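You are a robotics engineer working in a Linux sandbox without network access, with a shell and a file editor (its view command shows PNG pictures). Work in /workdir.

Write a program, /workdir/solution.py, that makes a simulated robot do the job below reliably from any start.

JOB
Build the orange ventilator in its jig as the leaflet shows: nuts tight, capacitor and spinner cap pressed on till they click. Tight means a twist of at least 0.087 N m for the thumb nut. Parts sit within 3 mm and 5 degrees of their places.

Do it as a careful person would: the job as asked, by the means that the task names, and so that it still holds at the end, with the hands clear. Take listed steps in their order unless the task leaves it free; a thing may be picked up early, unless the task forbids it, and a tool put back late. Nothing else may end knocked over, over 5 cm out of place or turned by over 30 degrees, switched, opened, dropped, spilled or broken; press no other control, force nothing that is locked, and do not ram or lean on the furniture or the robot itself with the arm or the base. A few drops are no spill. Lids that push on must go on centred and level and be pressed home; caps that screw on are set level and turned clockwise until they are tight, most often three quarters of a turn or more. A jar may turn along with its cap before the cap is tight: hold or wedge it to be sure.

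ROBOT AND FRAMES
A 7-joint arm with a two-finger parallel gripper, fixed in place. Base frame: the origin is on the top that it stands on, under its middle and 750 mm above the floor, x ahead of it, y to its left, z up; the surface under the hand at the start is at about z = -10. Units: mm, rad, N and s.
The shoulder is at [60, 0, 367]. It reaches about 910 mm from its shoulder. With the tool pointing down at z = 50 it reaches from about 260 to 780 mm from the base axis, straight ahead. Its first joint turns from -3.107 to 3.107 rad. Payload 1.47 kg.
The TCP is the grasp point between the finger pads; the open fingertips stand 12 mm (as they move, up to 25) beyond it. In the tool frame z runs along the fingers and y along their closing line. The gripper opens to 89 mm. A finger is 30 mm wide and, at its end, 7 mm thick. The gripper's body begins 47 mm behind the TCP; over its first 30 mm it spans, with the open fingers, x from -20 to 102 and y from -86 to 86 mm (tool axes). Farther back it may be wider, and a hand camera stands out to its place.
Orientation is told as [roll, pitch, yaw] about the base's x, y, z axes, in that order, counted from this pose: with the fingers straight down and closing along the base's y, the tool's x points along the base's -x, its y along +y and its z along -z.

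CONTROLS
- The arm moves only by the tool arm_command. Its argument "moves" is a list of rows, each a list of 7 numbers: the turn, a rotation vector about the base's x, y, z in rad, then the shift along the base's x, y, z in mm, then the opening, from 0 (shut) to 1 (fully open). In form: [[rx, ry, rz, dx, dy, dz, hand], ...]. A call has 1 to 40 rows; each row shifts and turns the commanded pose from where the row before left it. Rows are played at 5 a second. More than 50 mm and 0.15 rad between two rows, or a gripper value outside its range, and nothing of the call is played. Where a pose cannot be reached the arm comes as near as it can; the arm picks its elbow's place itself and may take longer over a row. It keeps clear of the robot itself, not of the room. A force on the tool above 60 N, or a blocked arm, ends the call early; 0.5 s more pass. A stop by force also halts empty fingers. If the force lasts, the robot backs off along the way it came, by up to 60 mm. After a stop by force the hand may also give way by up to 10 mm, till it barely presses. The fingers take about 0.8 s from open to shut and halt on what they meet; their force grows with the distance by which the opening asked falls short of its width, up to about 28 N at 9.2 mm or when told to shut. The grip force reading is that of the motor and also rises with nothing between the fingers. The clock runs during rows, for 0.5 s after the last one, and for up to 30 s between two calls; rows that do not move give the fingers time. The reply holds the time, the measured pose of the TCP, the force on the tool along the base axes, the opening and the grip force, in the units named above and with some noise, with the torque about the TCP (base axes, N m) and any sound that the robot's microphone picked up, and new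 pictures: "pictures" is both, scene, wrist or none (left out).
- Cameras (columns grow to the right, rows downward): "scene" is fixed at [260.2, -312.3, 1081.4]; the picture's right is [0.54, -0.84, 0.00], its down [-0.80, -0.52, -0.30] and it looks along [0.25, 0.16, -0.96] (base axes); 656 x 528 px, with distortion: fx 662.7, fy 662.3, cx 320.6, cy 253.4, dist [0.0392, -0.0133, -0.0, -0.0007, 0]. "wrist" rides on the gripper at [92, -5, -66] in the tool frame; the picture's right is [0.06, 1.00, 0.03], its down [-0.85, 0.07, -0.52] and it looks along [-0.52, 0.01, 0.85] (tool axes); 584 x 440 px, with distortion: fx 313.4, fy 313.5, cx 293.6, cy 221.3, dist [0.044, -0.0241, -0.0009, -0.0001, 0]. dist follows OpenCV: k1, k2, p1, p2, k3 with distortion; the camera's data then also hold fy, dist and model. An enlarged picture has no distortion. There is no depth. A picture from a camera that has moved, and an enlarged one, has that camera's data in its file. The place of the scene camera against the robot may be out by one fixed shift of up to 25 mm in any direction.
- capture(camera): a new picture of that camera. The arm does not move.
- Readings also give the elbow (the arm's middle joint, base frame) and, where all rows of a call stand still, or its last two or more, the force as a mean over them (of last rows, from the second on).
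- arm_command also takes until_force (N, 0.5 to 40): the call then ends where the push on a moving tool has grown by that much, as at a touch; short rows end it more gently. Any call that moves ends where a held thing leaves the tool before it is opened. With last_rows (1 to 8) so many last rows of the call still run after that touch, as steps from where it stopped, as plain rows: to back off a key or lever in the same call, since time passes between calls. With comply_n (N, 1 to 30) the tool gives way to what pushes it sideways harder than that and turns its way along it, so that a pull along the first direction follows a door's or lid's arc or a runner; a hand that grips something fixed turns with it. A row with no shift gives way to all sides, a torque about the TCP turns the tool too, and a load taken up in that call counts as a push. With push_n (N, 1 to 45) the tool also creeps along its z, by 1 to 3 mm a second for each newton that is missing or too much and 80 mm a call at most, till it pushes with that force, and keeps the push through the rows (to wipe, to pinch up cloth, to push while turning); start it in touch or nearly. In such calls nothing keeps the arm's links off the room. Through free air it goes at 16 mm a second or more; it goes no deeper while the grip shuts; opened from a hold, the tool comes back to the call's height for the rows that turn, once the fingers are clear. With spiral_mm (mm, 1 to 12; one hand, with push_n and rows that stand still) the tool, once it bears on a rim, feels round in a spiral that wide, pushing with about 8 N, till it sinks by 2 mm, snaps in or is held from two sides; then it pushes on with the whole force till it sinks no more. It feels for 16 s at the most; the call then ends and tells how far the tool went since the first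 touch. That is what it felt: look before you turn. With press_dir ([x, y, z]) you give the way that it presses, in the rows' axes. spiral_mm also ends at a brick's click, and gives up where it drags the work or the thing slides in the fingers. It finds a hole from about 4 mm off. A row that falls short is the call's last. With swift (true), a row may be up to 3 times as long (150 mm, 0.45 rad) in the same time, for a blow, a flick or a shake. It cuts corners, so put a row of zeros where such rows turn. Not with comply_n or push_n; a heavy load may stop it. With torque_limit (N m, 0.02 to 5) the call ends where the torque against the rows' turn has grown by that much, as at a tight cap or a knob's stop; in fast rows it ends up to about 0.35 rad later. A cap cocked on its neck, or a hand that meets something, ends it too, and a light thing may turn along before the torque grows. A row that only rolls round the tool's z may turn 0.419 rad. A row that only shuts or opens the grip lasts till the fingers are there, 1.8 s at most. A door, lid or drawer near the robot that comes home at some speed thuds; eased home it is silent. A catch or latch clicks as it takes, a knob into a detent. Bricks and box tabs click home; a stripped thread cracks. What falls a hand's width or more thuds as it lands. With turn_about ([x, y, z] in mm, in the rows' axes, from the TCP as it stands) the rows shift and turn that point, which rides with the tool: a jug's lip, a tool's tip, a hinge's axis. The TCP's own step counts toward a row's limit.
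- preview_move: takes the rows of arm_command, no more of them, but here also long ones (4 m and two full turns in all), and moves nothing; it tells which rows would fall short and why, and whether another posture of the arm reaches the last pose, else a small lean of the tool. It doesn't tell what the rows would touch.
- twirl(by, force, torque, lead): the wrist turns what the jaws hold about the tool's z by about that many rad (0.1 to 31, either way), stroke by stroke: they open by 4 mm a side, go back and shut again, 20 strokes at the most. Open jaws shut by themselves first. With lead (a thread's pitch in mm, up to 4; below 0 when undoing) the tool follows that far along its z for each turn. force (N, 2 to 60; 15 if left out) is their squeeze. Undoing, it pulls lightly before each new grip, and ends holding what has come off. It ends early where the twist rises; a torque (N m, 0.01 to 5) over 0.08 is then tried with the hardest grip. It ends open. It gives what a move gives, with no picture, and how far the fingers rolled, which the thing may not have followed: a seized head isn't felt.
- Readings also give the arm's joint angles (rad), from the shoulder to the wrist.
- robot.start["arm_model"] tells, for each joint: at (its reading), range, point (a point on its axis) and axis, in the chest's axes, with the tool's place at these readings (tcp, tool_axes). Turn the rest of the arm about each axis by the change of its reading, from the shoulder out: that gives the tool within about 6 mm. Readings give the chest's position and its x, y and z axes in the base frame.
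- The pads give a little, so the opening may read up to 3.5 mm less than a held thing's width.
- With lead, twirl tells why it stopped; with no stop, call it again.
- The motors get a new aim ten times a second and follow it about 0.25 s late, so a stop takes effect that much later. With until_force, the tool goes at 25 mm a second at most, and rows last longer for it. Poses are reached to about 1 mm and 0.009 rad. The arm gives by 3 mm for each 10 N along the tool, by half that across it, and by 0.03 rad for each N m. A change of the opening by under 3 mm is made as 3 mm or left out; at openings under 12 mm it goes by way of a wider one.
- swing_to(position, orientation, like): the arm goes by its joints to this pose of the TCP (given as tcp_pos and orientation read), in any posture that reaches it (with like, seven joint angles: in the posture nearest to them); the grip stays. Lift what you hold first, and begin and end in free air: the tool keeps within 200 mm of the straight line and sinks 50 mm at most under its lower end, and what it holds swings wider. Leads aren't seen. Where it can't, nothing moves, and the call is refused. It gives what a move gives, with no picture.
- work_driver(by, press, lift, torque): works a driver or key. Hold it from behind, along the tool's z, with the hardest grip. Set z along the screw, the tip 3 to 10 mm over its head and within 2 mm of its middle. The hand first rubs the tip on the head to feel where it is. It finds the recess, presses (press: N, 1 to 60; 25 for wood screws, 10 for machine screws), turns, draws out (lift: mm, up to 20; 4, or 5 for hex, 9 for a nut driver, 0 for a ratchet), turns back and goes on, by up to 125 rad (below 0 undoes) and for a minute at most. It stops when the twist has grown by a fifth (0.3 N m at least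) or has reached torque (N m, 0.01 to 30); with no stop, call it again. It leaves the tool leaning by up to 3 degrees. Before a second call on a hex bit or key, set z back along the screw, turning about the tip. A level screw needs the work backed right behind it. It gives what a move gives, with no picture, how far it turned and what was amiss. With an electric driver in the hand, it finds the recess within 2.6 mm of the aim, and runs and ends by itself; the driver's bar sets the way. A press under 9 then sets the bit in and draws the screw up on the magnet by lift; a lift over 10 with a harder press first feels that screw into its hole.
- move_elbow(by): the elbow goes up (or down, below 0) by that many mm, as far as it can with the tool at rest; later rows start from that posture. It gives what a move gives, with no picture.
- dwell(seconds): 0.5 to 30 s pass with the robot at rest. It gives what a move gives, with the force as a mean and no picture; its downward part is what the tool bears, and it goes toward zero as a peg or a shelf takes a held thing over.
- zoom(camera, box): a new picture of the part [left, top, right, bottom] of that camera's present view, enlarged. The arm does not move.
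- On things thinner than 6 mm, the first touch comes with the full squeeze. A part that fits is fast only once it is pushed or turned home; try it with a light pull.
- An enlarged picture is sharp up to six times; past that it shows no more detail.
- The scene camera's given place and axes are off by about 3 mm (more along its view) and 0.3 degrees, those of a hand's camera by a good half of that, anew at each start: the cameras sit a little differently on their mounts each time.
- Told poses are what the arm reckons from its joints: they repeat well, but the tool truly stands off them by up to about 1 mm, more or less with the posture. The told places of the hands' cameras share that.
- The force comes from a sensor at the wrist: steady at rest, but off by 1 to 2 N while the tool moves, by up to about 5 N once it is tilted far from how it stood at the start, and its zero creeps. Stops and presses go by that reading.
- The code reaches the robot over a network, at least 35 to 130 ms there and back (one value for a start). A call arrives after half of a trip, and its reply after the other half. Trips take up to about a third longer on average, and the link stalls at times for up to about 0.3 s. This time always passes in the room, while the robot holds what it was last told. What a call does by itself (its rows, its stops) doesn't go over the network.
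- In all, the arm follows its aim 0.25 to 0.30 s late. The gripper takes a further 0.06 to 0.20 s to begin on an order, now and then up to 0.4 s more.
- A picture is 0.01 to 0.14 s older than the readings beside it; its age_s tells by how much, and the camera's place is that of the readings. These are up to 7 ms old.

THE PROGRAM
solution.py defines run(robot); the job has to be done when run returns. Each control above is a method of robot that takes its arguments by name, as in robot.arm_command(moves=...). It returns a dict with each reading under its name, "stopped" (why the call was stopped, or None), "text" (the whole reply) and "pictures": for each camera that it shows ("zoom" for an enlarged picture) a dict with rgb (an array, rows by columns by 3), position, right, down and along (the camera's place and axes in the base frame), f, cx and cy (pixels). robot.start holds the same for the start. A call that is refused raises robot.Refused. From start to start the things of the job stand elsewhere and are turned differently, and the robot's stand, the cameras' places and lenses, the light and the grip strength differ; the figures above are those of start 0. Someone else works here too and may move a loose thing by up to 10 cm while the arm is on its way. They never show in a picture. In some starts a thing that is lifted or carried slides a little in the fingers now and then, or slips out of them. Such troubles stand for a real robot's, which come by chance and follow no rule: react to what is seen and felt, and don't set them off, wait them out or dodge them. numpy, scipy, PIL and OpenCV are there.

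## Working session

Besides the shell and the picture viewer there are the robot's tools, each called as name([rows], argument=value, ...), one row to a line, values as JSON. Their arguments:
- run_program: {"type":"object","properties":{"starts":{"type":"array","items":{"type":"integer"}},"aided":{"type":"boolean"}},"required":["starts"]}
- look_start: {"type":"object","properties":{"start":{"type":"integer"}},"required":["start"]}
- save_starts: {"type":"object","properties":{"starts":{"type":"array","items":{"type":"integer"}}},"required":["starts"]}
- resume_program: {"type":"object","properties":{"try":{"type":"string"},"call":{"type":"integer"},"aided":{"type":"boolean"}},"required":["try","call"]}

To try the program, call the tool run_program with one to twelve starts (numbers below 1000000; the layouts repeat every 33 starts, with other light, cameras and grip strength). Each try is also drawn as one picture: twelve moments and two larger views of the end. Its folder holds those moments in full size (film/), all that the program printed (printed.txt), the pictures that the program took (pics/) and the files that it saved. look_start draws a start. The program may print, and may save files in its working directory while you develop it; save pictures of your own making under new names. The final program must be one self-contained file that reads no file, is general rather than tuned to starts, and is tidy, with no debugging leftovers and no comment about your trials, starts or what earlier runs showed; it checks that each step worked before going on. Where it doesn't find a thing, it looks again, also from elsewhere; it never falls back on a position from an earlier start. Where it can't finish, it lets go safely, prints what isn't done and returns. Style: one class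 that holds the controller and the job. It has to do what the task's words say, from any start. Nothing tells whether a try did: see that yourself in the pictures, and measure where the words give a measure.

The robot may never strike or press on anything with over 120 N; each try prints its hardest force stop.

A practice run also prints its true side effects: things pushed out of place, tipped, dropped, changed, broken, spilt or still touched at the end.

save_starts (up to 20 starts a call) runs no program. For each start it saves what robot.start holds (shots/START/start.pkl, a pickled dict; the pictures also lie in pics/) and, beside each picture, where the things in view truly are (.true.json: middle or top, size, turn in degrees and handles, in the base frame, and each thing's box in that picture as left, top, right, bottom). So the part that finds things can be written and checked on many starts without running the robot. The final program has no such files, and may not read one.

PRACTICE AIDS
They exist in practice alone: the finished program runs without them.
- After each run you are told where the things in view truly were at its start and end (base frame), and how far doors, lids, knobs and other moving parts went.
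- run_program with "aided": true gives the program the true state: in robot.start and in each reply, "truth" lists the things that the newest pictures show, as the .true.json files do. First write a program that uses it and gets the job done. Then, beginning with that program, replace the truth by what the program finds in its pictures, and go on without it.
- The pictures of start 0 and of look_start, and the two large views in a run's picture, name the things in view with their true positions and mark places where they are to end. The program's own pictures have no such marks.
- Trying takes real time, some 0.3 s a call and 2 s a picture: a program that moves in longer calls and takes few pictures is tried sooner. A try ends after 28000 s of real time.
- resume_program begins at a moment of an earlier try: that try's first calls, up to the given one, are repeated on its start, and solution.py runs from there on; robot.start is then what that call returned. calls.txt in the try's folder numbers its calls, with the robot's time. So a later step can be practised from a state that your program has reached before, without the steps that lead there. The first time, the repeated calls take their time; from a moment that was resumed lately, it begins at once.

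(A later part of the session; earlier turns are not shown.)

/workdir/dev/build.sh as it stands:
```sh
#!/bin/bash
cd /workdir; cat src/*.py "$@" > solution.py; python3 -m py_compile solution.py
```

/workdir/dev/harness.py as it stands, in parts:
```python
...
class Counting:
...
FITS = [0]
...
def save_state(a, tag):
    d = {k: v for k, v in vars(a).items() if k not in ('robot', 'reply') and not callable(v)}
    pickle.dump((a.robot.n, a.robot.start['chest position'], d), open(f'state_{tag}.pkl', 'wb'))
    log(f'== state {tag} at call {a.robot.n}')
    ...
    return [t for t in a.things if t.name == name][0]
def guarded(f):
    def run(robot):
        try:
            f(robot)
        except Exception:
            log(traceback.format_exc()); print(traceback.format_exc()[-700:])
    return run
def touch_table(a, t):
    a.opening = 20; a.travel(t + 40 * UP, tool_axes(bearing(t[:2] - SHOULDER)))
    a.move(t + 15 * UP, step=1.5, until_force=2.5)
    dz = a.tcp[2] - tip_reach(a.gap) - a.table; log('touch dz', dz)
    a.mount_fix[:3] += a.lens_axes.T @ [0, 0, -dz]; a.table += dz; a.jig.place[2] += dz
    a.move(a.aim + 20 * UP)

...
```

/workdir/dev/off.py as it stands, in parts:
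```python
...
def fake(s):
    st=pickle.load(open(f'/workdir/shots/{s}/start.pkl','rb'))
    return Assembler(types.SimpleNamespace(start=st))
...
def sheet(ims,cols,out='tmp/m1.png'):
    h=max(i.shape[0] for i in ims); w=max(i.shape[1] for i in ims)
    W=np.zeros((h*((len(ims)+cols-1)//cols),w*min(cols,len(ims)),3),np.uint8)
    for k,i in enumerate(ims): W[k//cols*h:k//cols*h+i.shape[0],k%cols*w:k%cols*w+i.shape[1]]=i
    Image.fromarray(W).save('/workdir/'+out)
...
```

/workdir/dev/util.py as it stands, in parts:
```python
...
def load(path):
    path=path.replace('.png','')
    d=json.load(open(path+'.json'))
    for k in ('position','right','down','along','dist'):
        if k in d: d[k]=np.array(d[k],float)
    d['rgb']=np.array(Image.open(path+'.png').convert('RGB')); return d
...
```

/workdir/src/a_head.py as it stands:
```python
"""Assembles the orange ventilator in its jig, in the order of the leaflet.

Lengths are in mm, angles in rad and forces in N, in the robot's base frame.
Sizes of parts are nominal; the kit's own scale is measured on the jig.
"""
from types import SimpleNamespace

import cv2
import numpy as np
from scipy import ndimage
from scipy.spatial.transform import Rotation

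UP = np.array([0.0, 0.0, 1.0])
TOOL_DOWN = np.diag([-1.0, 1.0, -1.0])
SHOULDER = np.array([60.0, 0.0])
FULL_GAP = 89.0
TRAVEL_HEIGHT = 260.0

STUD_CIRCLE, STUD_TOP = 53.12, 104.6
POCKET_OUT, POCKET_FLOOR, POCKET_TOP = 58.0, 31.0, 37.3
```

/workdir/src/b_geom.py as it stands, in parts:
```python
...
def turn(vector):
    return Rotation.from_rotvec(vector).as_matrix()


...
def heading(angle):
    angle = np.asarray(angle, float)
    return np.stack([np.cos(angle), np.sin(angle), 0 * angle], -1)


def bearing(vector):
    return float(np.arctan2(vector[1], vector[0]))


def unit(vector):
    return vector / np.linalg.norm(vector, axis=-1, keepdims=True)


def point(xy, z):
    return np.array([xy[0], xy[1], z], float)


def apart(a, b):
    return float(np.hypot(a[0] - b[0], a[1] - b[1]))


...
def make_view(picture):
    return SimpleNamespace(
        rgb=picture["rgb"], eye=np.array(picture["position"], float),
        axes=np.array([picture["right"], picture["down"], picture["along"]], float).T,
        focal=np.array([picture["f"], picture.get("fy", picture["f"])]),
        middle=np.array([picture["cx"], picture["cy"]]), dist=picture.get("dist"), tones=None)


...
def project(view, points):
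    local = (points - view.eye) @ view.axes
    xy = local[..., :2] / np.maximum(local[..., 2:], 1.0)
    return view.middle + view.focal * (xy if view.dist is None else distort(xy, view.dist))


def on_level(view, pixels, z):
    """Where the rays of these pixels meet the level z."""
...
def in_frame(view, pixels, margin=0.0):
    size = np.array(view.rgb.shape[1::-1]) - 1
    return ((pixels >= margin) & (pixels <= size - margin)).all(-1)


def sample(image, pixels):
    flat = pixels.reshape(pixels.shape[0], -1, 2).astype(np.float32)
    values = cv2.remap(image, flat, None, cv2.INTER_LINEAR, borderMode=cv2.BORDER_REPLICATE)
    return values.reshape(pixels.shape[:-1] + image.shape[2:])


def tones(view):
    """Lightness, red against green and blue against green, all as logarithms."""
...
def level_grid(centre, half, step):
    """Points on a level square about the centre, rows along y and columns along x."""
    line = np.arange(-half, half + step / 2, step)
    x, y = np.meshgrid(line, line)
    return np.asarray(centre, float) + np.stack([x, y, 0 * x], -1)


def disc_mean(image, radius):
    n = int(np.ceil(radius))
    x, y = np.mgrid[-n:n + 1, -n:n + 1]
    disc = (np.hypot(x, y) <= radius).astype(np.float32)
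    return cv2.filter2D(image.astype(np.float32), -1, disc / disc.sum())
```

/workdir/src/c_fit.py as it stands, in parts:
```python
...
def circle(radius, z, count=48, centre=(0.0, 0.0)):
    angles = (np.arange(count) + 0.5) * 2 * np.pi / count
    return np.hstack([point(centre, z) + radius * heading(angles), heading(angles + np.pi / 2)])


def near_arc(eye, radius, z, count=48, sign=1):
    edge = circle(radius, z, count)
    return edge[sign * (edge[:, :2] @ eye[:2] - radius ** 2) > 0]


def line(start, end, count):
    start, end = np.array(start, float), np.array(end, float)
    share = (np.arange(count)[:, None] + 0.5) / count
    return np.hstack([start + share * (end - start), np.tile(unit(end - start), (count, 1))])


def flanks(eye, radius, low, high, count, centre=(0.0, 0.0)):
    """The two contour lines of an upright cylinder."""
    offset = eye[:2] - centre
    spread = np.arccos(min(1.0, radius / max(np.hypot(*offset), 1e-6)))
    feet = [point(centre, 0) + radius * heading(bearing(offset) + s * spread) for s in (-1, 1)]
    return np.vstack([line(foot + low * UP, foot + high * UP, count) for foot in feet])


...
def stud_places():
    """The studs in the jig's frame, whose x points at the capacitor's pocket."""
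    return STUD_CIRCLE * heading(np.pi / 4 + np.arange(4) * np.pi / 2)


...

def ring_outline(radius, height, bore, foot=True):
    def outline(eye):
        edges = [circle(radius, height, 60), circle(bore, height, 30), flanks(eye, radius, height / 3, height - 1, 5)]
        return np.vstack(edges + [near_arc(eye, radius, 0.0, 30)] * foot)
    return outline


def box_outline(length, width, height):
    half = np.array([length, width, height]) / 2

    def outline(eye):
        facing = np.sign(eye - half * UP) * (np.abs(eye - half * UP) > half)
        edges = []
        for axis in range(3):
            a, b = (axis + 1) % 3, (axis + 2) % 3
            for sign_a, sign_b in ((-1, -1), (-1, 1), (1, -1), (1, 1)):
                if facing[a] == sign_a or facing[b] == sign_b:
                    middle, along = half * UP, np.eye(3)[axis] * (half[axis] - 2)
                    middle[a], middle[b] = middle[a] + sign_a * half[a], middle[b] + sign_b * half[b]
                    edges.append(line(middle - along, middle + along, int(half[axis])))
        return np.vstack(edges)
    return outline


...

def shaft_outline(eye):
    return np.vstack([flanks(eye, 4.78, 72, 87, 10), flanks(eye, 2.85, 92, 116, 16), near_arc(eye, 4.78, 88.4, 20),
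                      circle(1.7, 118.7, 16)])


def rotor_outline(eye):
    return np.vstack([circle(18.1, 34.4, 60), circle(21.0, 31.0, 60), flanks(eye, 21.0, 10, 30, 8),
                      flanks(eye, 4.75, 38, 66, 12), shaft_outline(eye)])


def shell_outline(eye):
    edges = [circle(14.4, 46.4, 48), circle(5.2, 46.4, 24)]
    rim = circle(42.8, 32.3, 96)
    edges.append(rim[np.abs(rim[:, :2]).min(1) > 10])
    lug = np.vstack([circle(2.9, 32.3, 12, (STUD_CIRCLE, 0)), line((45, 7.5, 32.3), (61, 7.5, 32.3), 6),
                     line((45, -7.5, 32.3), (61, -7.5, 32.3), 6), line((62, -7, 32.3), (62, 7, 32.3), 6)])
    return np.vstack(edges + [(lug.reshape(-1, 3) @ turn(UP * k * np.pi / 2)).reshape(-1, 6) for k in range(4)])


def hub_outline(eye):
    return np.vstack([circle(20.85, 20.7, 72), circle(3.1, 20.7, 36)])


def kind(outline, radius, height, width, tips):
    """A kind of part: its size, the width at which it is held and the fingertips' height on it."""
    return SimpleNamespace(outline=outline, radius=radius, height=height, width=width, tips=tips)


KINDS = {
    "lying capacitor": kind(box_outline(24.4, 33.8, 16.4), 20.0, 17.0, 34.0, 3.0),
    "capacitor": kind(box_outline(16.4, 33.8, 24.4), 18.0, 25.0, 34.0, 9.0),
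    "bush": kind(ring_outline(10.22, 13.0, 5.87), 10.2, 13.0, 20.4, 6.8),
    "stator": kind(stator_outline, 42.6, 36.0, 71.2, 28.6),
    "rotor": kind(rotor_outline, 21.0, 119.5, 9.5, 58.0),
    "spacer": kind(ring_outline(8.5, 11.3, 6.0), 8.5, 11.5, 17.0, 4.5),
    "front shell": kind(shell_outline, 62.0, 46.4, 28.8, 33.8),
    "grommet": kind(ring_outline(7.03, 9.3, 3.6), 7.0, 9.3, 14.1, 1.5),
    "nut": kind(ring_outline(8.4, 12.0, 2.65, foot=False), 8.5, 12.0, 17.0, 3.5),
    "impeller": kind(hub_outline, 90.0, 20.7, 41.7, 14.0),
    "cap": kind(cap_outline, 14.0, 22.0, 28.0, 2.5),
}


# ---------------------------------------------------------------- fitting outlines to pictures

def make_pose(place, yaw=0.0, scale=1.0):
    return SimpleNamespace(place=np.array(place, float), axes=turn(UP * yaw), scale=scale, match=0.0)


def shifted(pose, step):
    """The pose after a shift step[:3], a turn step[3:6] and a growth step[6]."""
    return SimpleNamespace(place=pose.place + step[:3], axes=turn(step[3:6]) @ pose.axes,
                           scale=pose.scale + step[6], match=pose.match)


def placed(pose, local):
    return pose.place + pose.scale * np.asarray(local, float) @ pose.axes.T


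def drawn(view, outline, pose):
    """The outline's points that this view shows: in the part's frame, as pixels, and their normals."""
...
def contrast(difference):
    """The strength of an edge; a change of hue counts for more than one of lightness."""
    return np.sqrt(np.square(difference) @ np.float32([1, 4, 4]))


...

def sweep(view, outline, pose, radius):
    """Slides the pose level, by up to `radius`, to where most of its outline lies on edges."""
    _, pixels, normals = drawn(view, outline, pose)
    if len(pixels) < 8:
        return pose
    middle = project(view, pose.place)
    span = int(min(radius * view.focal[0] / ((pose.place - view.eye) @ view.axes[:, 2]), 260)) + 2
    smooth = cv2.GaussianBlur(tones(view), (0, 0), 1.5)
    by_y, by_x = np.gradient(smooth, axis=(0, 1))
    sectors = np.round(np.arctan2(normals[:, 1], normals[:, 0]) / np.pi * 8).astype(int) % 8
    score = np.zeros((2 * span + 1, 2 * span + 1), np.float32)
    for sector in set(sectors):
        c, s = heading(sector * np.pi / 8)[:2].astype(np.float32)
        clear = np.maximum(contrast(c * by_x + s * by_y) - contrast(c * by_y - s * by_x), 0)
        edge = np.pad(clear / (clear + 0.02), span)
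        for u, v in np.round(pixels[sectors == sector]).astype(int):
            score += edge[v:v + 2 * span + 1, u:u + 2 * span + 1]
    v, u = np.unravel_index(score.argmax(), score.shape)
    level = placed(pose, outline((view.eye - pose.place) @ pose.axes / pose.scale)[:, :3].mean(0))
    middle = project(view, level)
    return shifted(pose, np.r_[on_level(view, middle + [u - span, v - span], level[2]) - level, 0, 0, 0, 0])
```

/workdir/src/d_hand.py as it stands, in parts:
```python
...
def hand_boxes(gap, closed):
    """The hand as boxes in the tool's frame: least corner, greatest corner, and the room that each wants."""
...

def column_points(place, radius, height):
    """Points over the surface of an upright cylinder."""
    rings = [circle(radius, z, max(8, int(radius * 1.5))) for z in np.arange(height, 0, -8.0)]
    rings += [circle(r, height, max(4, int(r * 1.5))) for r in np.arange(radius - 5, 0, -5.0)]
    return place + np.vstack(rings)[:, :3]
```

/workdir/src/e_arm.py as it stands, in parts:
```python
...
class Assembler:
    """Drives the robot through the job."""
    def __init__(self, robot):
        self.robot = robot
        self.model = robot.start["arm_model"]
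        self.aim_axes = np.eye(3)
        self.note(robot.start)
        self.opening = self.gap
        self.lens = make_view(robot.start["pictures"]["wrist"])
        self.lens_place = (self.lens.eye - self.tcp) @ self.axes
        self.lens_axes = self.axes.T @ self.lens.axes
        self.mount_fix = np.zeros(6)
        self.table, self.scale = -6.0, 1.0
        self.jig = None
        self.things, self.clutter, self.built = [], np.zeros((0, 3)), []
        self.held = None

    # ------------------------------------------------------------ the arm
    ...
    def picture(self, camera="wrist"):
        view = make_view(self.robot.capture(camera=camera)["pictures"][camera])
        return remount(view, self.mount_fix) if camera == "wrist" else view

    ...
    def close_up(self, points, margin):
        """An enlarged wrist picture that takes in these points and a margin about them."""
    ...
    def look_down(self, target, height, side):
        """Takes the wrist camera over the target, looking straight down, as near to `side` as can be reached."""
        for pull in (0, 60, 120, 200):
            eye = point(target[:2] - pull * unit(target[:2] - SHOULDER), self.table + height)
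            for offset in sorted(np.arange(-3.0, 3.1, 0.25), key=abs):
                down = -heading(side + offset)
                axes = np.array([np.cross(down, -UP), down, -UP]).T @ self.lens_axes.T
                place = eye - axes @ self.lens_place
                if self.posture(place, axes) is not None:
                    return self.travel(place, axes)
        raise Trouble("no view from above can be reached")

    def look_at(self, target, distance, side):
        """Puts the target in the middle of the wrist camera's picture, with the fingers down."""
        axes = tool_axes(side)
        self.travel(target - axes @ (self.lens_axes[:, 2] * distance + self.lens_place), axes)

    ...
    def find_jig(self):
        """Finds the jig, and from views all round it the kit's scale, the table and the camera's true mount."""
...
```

```bash
cd /workdir && python3 - <<'E'
import re
p='src/c_fit.py'; s=open(p).read()
s=s.replace('''def line(start, end, count):''','''def rim(eye, radius, z, count, facing):
    """A round edge: all of it where its face (1 for up, -1 for down) is seen, else its near arc."""
    return circle(radius, z, count) if facing * (eye[2] - z) > 0 else near_arc(eye, radius, z, count)


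def line(start, end, count):''')
a=s.index('def ring_outline'); b=s.index('def box_outline')
s=s[:a]+'''def pocket_outline(eye):
    """The top of the pocket's walls, inside and outside."""
    edges = []
    for half in ((8.9, 17.7), (11.0, 19.8)):
        corners = [point((POCKET_OUT + a * half[0], b * half[1]), POCKET_TOP) for a, b in ((-1, -1), (1, -1), (1, 1), (-1, 1))]
        edges += [line(a, b, 12) for a, b in zip(corners, corners[1:] + corners[:1])]
    return np.vstack(edges)


def ring_outline(radius, height, bore, collar=0.0):
    def outline(eye):
        edges = [rim(eye, radius, height, 60, 1), rim(eye, radius, collar, 30 if eye[2] > height else 60, -1),
                 flanks(eye, radius, height / 3, height - 1, 5 if eye[2] > height else 10)]
        return np.vstack(edges + [circle(bore, z, 30) for z, facing in ((height, 1), (0, -1)) if facing * (eye[2] - z) > 0])
    return outline


'''+s[b:]
a=s.index('def shaft_outline'); b=s.index('def shell_outline')
s=s[:a]+'''def shaft_outline(eye):
    return np.vstack([flanks(eye, 4.78, 72, 87, 10), flanks(eye, 2.85, 92, 116, 16), near_arc(eye, 4.78, 88.4, 20),
                      rim(eye, 1.7, 118.7, 16, 1)])


def rotor_outline(eye):
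    edges = [rim(eye, 18.1, 34.4, 60, 1), rim(eye, 20.9, 31.2, 60, 1), flanks(eye, 20.9, 14, 30, 8),
             near_arc(eye, 20.9, 12.9, 40), flanks(eye, 4.75, 38, 66, 12), shaft_outline(eye)]
    return np.vstack(edges + [flanks(eye, 4.7, 1, 9, 4)] * int(eye[2] < 60))


'''+s[b:]
a=s.index('def hub_outline'); b=s.index('# ---------------------------------------------------------------- fitting')
s=s[:a]+'''def hub_outline(eye):
    return np.vstack([circle(20.85, 20.7, 72), circle(3.1, 20.7, 36)])


def blade_points(radii, shares):
    """Points on the three blades, at shares of the way from a blade's low edge to its high one."""
    known = [21, 28, 35.5, 43.6, 53, 60, 67, 76, 83, 88]
    high = np.interp(radii, known, np.radians([-3, 3, 10, 15, 18, 21.5, 21, 15, 2, -18]))[:, None]
    low = np.interp(radii, known, np.radians([-66, -68, -70, -72, -71, -69, -66, -60, -50, -32]))[:, None]
    angles = (low + shares * (high - low))[None] + 2 * np.pi / 3 * np.arange(3)[:, None, None]
    return radii[:, None, None] * heading(angles) + (2.3 + 15.7 * shares)[:, None] * UP


def impeller_outline(eye):
    sides = blade_points(np.arange(28.0, 70.0, 3.0), np.array([0.0, 1.0]))
    edges = np.concatenate([(sides[:, 1:] + sides[:, :-1]) / 2, unit(np.diff(sides, axis=1))], -1)
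    return np.vstack([hub_outline(eye), edges.reshape(-1, 6)])


# ---------------------------------------------------------------- the parts

def column(radius, low, high, centre=(0.0, 0.0)):
    """Points over an upright cylinder."""
    rings = [circle(radius, z, max(8, int(radius * 1.5)), centre) for z in np.linspace(low, high, int((high - low) / 7) + 2)]
    rings += [circle(r, high, max(4, int(r * 1.5)), centre) for r in np.arange(radius - 4, 0, -4.0)]
    return np.vstack(rings)[:, :3]


def block(low, high, step):
    """Points over the faces of a box."""
    lines = [np.linspace(a, b, int((b - a) / step) + 2) for a, b in zip(low, high)]
    points = np.stack(np.meshgrid(*lines), -1).reshape(-1, 3)
    return points[((points == low) | (points == high)).any(1)]


def kind(outline, points, count, width, tips, middle=None):
    """A kind of part: its shape, how many there are, the width at which it is held and the fingertips' height on it."""
    points = np.vstack(points)
    height = points[:, 2].max()
    return SimpleNamespace(outline=outline, points=points, count=count, width=width, tips=tips, height=height,
                           radius=np.hypot(*points[:, :2].T).max(), middle=middle or height / 2)


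def ring(radius, height, bore, count, tips, collar=0.0):
    return kind(ring_outline(radius, height, bore, collar), [column(radius, 0, height)], count, 2 * radius, tips)


KINDS = {
    "capacitor": kind(box_outline(16.4, 33.8, 24.4), [block((-8.2, -16.9, 0), (8.2, 16.9, 24.4), 4)], 1, 33.8, 10.0),
    "bush": ring(10.22, 13.0, 5.87, 2, 6.8),
    "stator": kind(stator_outline, [column(42.6, 0, 27.6), column(35.6, 28, 36)], 1, 71.2, 28.6),
    "rotor": kind(rotor_outline, [column(4.75, 0, 88.4), column(20.9, 12.9, 31.2), column(18.1, 32, 34.4),
                                  column(2.85, 90, 118.7)], 1, 9.5, 58.0, middle=22.0),
    "spacer": ring(8.5, 11.3, 6.0, 1, 6.0),
    "front shell": kind(shell_outline, [column(45, 0, 32.3), column(14.4, 33, 46.4)]
                        + [column(8, 28, 32.3, 54 * heading(k * np.pi / 2)) for k in range(4)], 1, 28.8, 33.8, middle=30.0),
    "grommet": ring(7.03, 9.3, 3.6, 4, 1.5),
    "nut": ring(8.4, 12.0, 2.65, 4, 3.5, collar=2.0),
    "impeller": kind(impeller_outline, [column(20.85, 0, 20.7), blade_points(np.linspace(22, 88, 16), np.linspace(0, 1, 20))
                                        .reshape(-1, 3)], 1, 41.7, 10.5, middle=15.0),
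    "cap": kind(cap_outline, [column(14, 0, 14), column(9, 15, 22)], 1, 28.0, 2.5),
}


'''+s[b:]
a=s.index('def sweep')
s=s[:a]+'''def edge_map(view, sector):
    """How clearly each pixel lies on an edge whose normal points into this eighth of a half turn."""
    if sector not in view.edges:
        by_y, by_x = np.gradient(cv2.GaussianBlur(tones(view), (0, 0), 1.5), axis=(0, 1))
        for k, (c, s, _) in enumerate(heading(np.arange(8) * np.pi / 8).astype(np.float32)):
            clear = np.maximum(contrast(c * by_x + s * by_y) - contrast(c * by_y - s * by_x), 0)
            view.edges[k] = clear / (clear + 0.02)
    return view.edges[sector]


def sweep(view, outline, pose, radius):
    """Slides the pose level, by up to `radius`, to where most of its outline lies on edges."""
    local, pixels, normals = drawn(view, outline, pose)
    if len(pixels) < 8:
        return SimpleNamespace(**{**vars(pose), "match": 0.0})
    middle = placed(pose, local.mean(0))
    span = int(min(radius * view.focal[0] / ((middle - view.eye) @ view.axes[:, 2]), 260)) + 2
    sectors = np.round(np.arctan2(normals[:, 1], normals[:, 0]) / np.pi * 8).astype(int) % 8
    score = np.zeros((2 * span + 1, 2 * span + 1), np.float32)
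    for sector in set(sectors):
        edge = np.pad(edge_map(view, sector), span)
        for u, v in np.round(pixels[sectors == sector]).astype(int):
            score += edge[v:v + 2 * span + 1, u:u + 2 * span + 1]
    v, u = np.unravel_index(score.argmax(), score.shape)
    shift = on_level(view, project(view, middle) + [u - span, v - span], middle[2]) - middle
    found = shifted(pose, np.r_[shift, 0, 0, 0, 0])
    found.match = float(score.max() / len(pixels))
    return found


def resting(name, middle, scale, yaw=0.0, pitch=0.0):
    """The pose of a part that rests on the table with its middle over this point, tipped about its own y."""
    part = KINDS[name]
    pose = make_pose(middle, yaw, scale)
    pose.axes = pose.axes @ turn([0.0, pitch, 0.0])
    pose.place = pose.place - scale * point(part.middle * pose.axes[:, 2], (part.points @ pose.axes[2]).min())
    return pose
'''
open(p,'w').write(s)
p='src/b_geom.py'; s=open(p).read()
s=s.replace('dist=picture.get("dist"), tones=None)','dist=picture.get("dist"), tones=None, edges={})')
open(p,'w').write(s)
p='src/d_hand.py'; s=open(p).read()
s=s[:s.index('def column_points')].rstrip()+'\n'
open(p,'w').write(s)
E
cat >> src/d_find.py <<'E'


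def finger_mask(view, tcp, axes, gap):
    """The pixels of a wrist picture that the fingers cover."""
    mask = np.zeros(view.rgb.shape[:2], np.uint8)
    low, high, _ = hand_boxes(gap, gap)
    for least, most in zip(low[-6:], high[-6:]):
        corners = block(least - 4, most + 4, 500) @ axes.T + tcp
        cv2.fillConvexPoly(mask, cv2.convexHull(np.int32(np.clip(project(view, corners), -3000, 3000))), 1)
    return mask > 0


def bare_table(view, typical, hidden):
    """The pixels that show the table's own top, in light or in shadow."""
    tone = tones(view)
    ground = np.broadcast_to(np.float32(typical), tone.shape)
    for dark, tolerance, sigma in ((1.0, 0.16, 40), (0.8, 0.11, 20), (0.7, 0.10, 10)):
        light, red, blue = np.moveaxis(tone - ground, -1, 0)
        like = (np.hypot(red, blue) < tolerance) & (light > -dark) & (light < 0.6 * dark) & ~hidden
        like = ndimage.binary_erosion(like, np.ones((3, 3))).astype(np.float32)
        weight = cv2.GaussianBlur(like, (0, 0), sigma)[..., None]
        ground = (cv2.GaussianBlur(tone * like[..., None], (0, 0), sigma) + 0.01 * ground) / (weight + 0.01)
    light, red, blue = np.moveaxis(tone - ground, -1, 0)
    bare = (np.hypot(red, blue) < 0.11) & (light > -0.7) & (light < 0.35) & ~hidden
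    labels, _ = ndimage.label(ndimage.binary_erosion(bare))
    sizes = np.bincount(labels.ravel())
    return ndimage.binary_dilation((labels > 0) & (sizes[labels] > 0.15 * sizes[1:].max(initial=0)))


def lumps(covered):
    """The cells of a map in the middle of its covered patches, widest first, and each one's half width."""
    depth = ndimage.gaussian_filter(ndimage.distance_transform_edt(covered), 0.8) * MAP_STEP
    labels, count = ndimage.label((depth >= ndimage.maximum_filter(depth, 7)) & (depth > 4.0), np.ones((3, 3)))
    cells = np.round(ndimage.center_of_mass(labels > 0, labels, range(1, count + 1))).astype(int)
    return sorted(((depth[tuple(cell)], tuple(cell)) for cell in cells), reverse=True)
E
sed -i 's/^TRAVEL_HEIGHT = 260.0/TRAVEL_HEIGHT = 260.0\nMAP_HALF, MAP_STEP = 640.0, 2.0/' src/a_head.py
cat > tmp/seg.py <<'E'
exec(open('dev/off.py').read())
ims=[]
for run in ('007_start5','007_start8','007_start10','007_start15','007_start18','008_start0'):
    D=pickle.load(open(f'runs/{run}/data.pkl','rb')); j=D['jig']; a=fake(int(run.split('start')[1]))
    typ=None
    for k in (1,0,2):
        v=D['survey'][k]; v.edges={}
        axes=v.axes@a.lens_axes.T; tcp=v.eye-axes@a.lens_place
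        hid=finger_mask(v,tcp,axes,89)
        if typ is None:
            g=j.place+np.vstack([circle(r,0,90)[:,:3] for r in range(100,240,10)]); g=g[(g-j.place)@j.axes[:,0]>-100]; px=project(v,g); ok=in_frame(v,px); ok&=sample(hid.astype(np.uint8),px)==0
            typ=np.median(sample(tones(v),px)[ok],0); print(run,typ)
        b=bare_table(v,typ,hid)
        cells=j.place+level_grid([0,0,0],MAP_HALF,MAP_STEP)@j.axes.T+6*UP
        px=project(v,cells); seen=in_frame(v,px,3)&(sample(hid.astype(np.uint8),px)==0)
        cov=seen&(sample(b.astype(np.float32),px)<0.5)
        im=v.rgb.copy(); im[b]=im[b]//3+np.uint8([0,0,120]); im[hid]=0
        L=[(d,c) for d,c in lumps(cov) if d<56 and apart(cells[c],SHOULDER)<880]
        for d,c in L:
            u=px[c].astype(int); cv2.circle(im,tuple(u.tolist()),int(d/1.5)+2,(255,255,0),1)
        print(len(L),end=' ')
        if k!=2 or run in('007_start5','007_start8','008_start0'):
            if len(ims)<9: ims.append(im)
sheet(ims,3)
E
python3 tmp/seg.py
```

```text
Traceback (most recent call last):
  File "/workdir/tmp/seg.py", line 4, in <module>
    D=pickle.load(open(f'runs/{run}/data.pkl','rb')); j=D['jig']; a=fake(int(run.split('start')[1]))
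                                                        ~^^^^^^^
KeyError: 'jig'
```

View /workdir/tmp/m1.png

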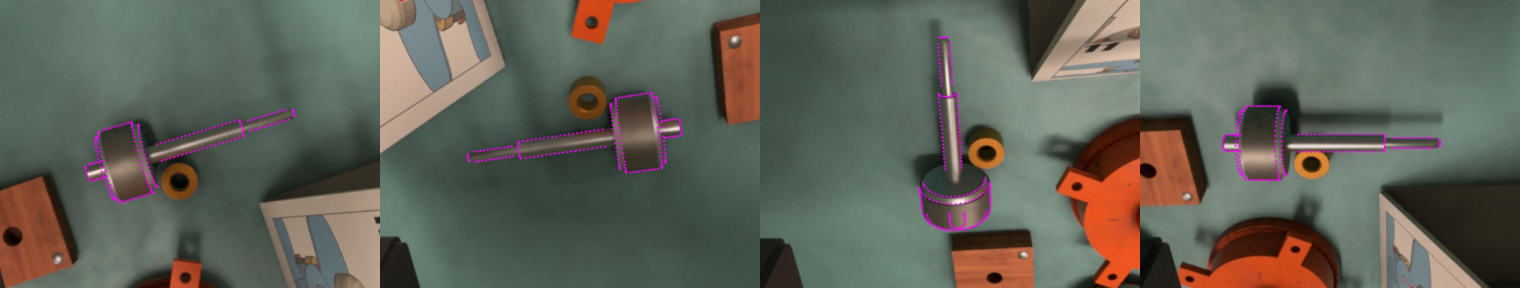

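```bash
cd /workdir && mv src/f_handle.py dev/old_handle.py && cat > src/f_scan.py <<'E'

    # ------------------------------------------------------------ the table

    def cell_of(self, places):
        """Rows and columns of the map at these places."""
        local = ((places - self.jig.place) @ self.jig.axes)[..., 1::-1]
        cells = np.clip(np.round((local + MAP_HALF) / MAP_STEP).astype(int), 0, len(self.cells) - 1)
        return cells[..., 0], cells[..., 1]

    def shade(self, view, points, margin):
        """The cells of the map that these points cover, as seen in the view."""
        mask = np.zeros(self.bare.shape, np.float32)
        mask[self.cell_of(view.eye + (points - view.eye) * (view.eye[2] - self.cells[0, 0, 2]) / (view.eye[2] - points[:, 2:]))] = 1
        return disc_mean(mask, margin / MAP_STEP) > 1e-3

    def scan(self, target, height=400.0, turned=0.0):
        """Looks down on the table about this place, and brings the map and the list of things up to date."""
        self.opening = FULL_GAP
        self.look_down(target, height, bearing(-self.jig.axes[:, 0]) + turned)
        view = self.picture()
        hidden = finger_mask(view, self.tcp, self.axes, self.gap)
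        pixels = project(view, self.cells)
        seen = in_frame(view, pixels, 3) & (sample(np.uint8(hidden), pixels) == 0)
        if self.table_tone is None:
            local = (self.cells - self.jig.place) @ self.jig.axes
            about = seen & (local[..., 0] > -100) & (np.abs(np.linalg.norm(local, axis=-1) - 170) < 70)
            self.table_tone = np.median(sample(tones(view), pixels)[about], 0)
        bare = seen & (sample(np.float32(bare_table(view, self.table_tone, hidden)), pixels) > 0.5)
        self.things = [thing for thing in self.things if not self.gone(thing, view, bare)]
        known = self.shade(view, np.vstack(self.built + [thing.points for thing in self.things]), 6)
        crops = []
        for size, cell in lumps(seen & ~bare):
            place = self.cells[cell]
            if not known[cell] and size < 56 and apart(place, view.eye) < 0.85 * height and apart(place, SHOULDER) < 880:
                self.things.append(self.identify(view, place, size, crops))
                known |= self.shade(view, self.things[-1].points, 6)
        parts = self.shade(view, np.vstack(self.built + [thing.points for thing in self.things if thing.name]), 8)
        self.seen |= seen
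        self.bare |= bare | (seen & parts)
        self.clutter = self.clutter_points()

    def gone(self, thing, view, bare):
        """Whether bare table shows where this thing was."""
        body = ndimage.binary_erosion(self.shade(view, thing.points, 4), iterations=3)
        return body.any() and bare[body].mean() > 0.4

    def clutter_points(self):
        """Points on what covers the table besides the parts; a large thing behind the jig rises like the leaflet."""
        covered = ~self.bare
        large = cv2.morphologyEx(np.uint8(covered), cv2.MORPH_OPEN, np.ones((45, 45), np.uint8)) > 0
        columns = np.arange(len(covered))
        behind = np.minimum.accumulate(np.where(covered, len(covered), columns)[:, ::-1], axis=1)[:, ::-1] - columns
        rising = large & (columns < len(covered) / 2) & (behind + columns < len(covered))
        heights = np.where(rising, np.minimum(2 * MAP_STEP * behind, 280), 45) * (self.seen & ndimage.binary_opening(covered))
        heights = ndimage.maximum_filter(heights, 2)[::3, ::3]
        lowest, cells = ndimage.minimum_filter(heights, 3), self.cells[::3, ::3]
        layers = [cells[heights > 0] + (heights[heights > 0, None] - 6) * UP]
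        layers += [cells[(lowest < z - 10) & (z < heights)] + (z - 6) * UP for z in range(12, 280, 9)]
        return np.vstack(layers + [STAND])

    def identify(self, view, place, size, crops):
        pixels = project(view, place)
        crop = next((c for c in crops if in_frame(c, project(c, block(place - size - 12, place + size + 12, 500))).all()), None)
        if crop is None:
            crop = self.close_up(place, max(70, 2 * size))
            crops.append(crop)
        self.dump.append(dict(place=place, size=size, crop=crop, view=view))
        return SimpleNamespace(name=None, pose=make_pose(point(place, self.table)), points=point(place, self.table) + column(size, 0, min(45, 3 * size)))

    def survey(self):
        self.cells = self.jig.place + level_grid(6 * UP, MAP_HALF, MAP_STEP) @ self.jig.axes.T
        self.bare, self.seen = np.zeros((2, *self.cells.shape[:2]), bool)
        self.built = [placed(self.jig, JIG_POINTS)]
        for aside in (0, 300, -300):
            self.scan(placed(self.jig, (50, aside, 0)), 480)
E
cat >> src/d_hand.py <<'E'
E
python3 - <<'E'
p='/workdir/src/c_fit.py'; s=open(p).read()
s=s.replace('''

# ---------------------------------------------------------------- fitting''','''
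JIG_POINTS = np.vstack([block((-68, -68, 0), (72, 68, 14), 5), column(48, 14, 50), block((47, -20, 14), (69, 20, POCKET_TOP), 5)]
                       + [column(radius, 14, top, stud) for stud in stud_places() for radius, top in ((8, 56), (2.4, STUD_TOP))])
STAND = np.vstack([block((-130, -130, 0), (137, 213, 100), 9), column(55, 100, 420, SHOULDER)])


# ---------------------------------------------------------------- fitting''',1)
open(p,'w').write(s)
p='/workdir/src/e_arm.py'; s=open(p).read()
s=s.replace("        self.held = None\n","        self.cells = self.bare = self.seen = self.table_tone = None\n        self.held = None\n",1)
s=s.replace("for pull in (0, 60, 120, 200):","for pull in (0, 60, -60, 120, -120, 200):")
open(p,'w').write(s)
p='/workdir/dev/harness.py'; s=open(p).read()
a=s.index('NAMES ='); b=s.index('def guarded')
s=s[:a]+s[b:s.index('def touch_table')]
s+='''
def lean_views(x):
    if isinstance(x, SimpleNamespace) and hasattr(x, 'tones'): x.tones = None; x.edges = {}
    elif isinstance(x, dict): [lean_views(v) for v in x.values()]
    elif isinstance(x, (list, tuple)): [lean_views(v) for v in x]
    return x
def peek(a, z=60, side=2, half=75):
    a.opening = 89; a.look_at(a.jig.place + z * UP, 230, bearing(a.jig.place[:2] - SHOULDER) + side); v = a.close_up(a.jig.place + z * UP, half)
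    FITS[0] += 1; cv2.imwrite(f'fit{FITS[0]:03d}.jpg', v.rgb[..., ::-1]); return v
'''
open(p,'w').write(s)
E
cat > dev/t_scan.py <<'E'
@guarded
def run(robot):
    a = Assembler(Counting(robot)); a.dump = []
    cal = a.find_jig(); a.survey()
    pickle.dump(lean_views(dict(cal=cal, dump=a.dump, jig=a.jig, bare=a.bare, seen=a.seen, tone=a.table_tone, clutter=a.clutter)), open('data.pkl', 'wb'))
    save_state(a, 'survey') if 0 else None
    print(len(a.dump), len({id(d['crop']) for d in a.dump}))
E
dev/build.sh dev/harness.py dev/t_scan.py
```

```text
(no output)
```

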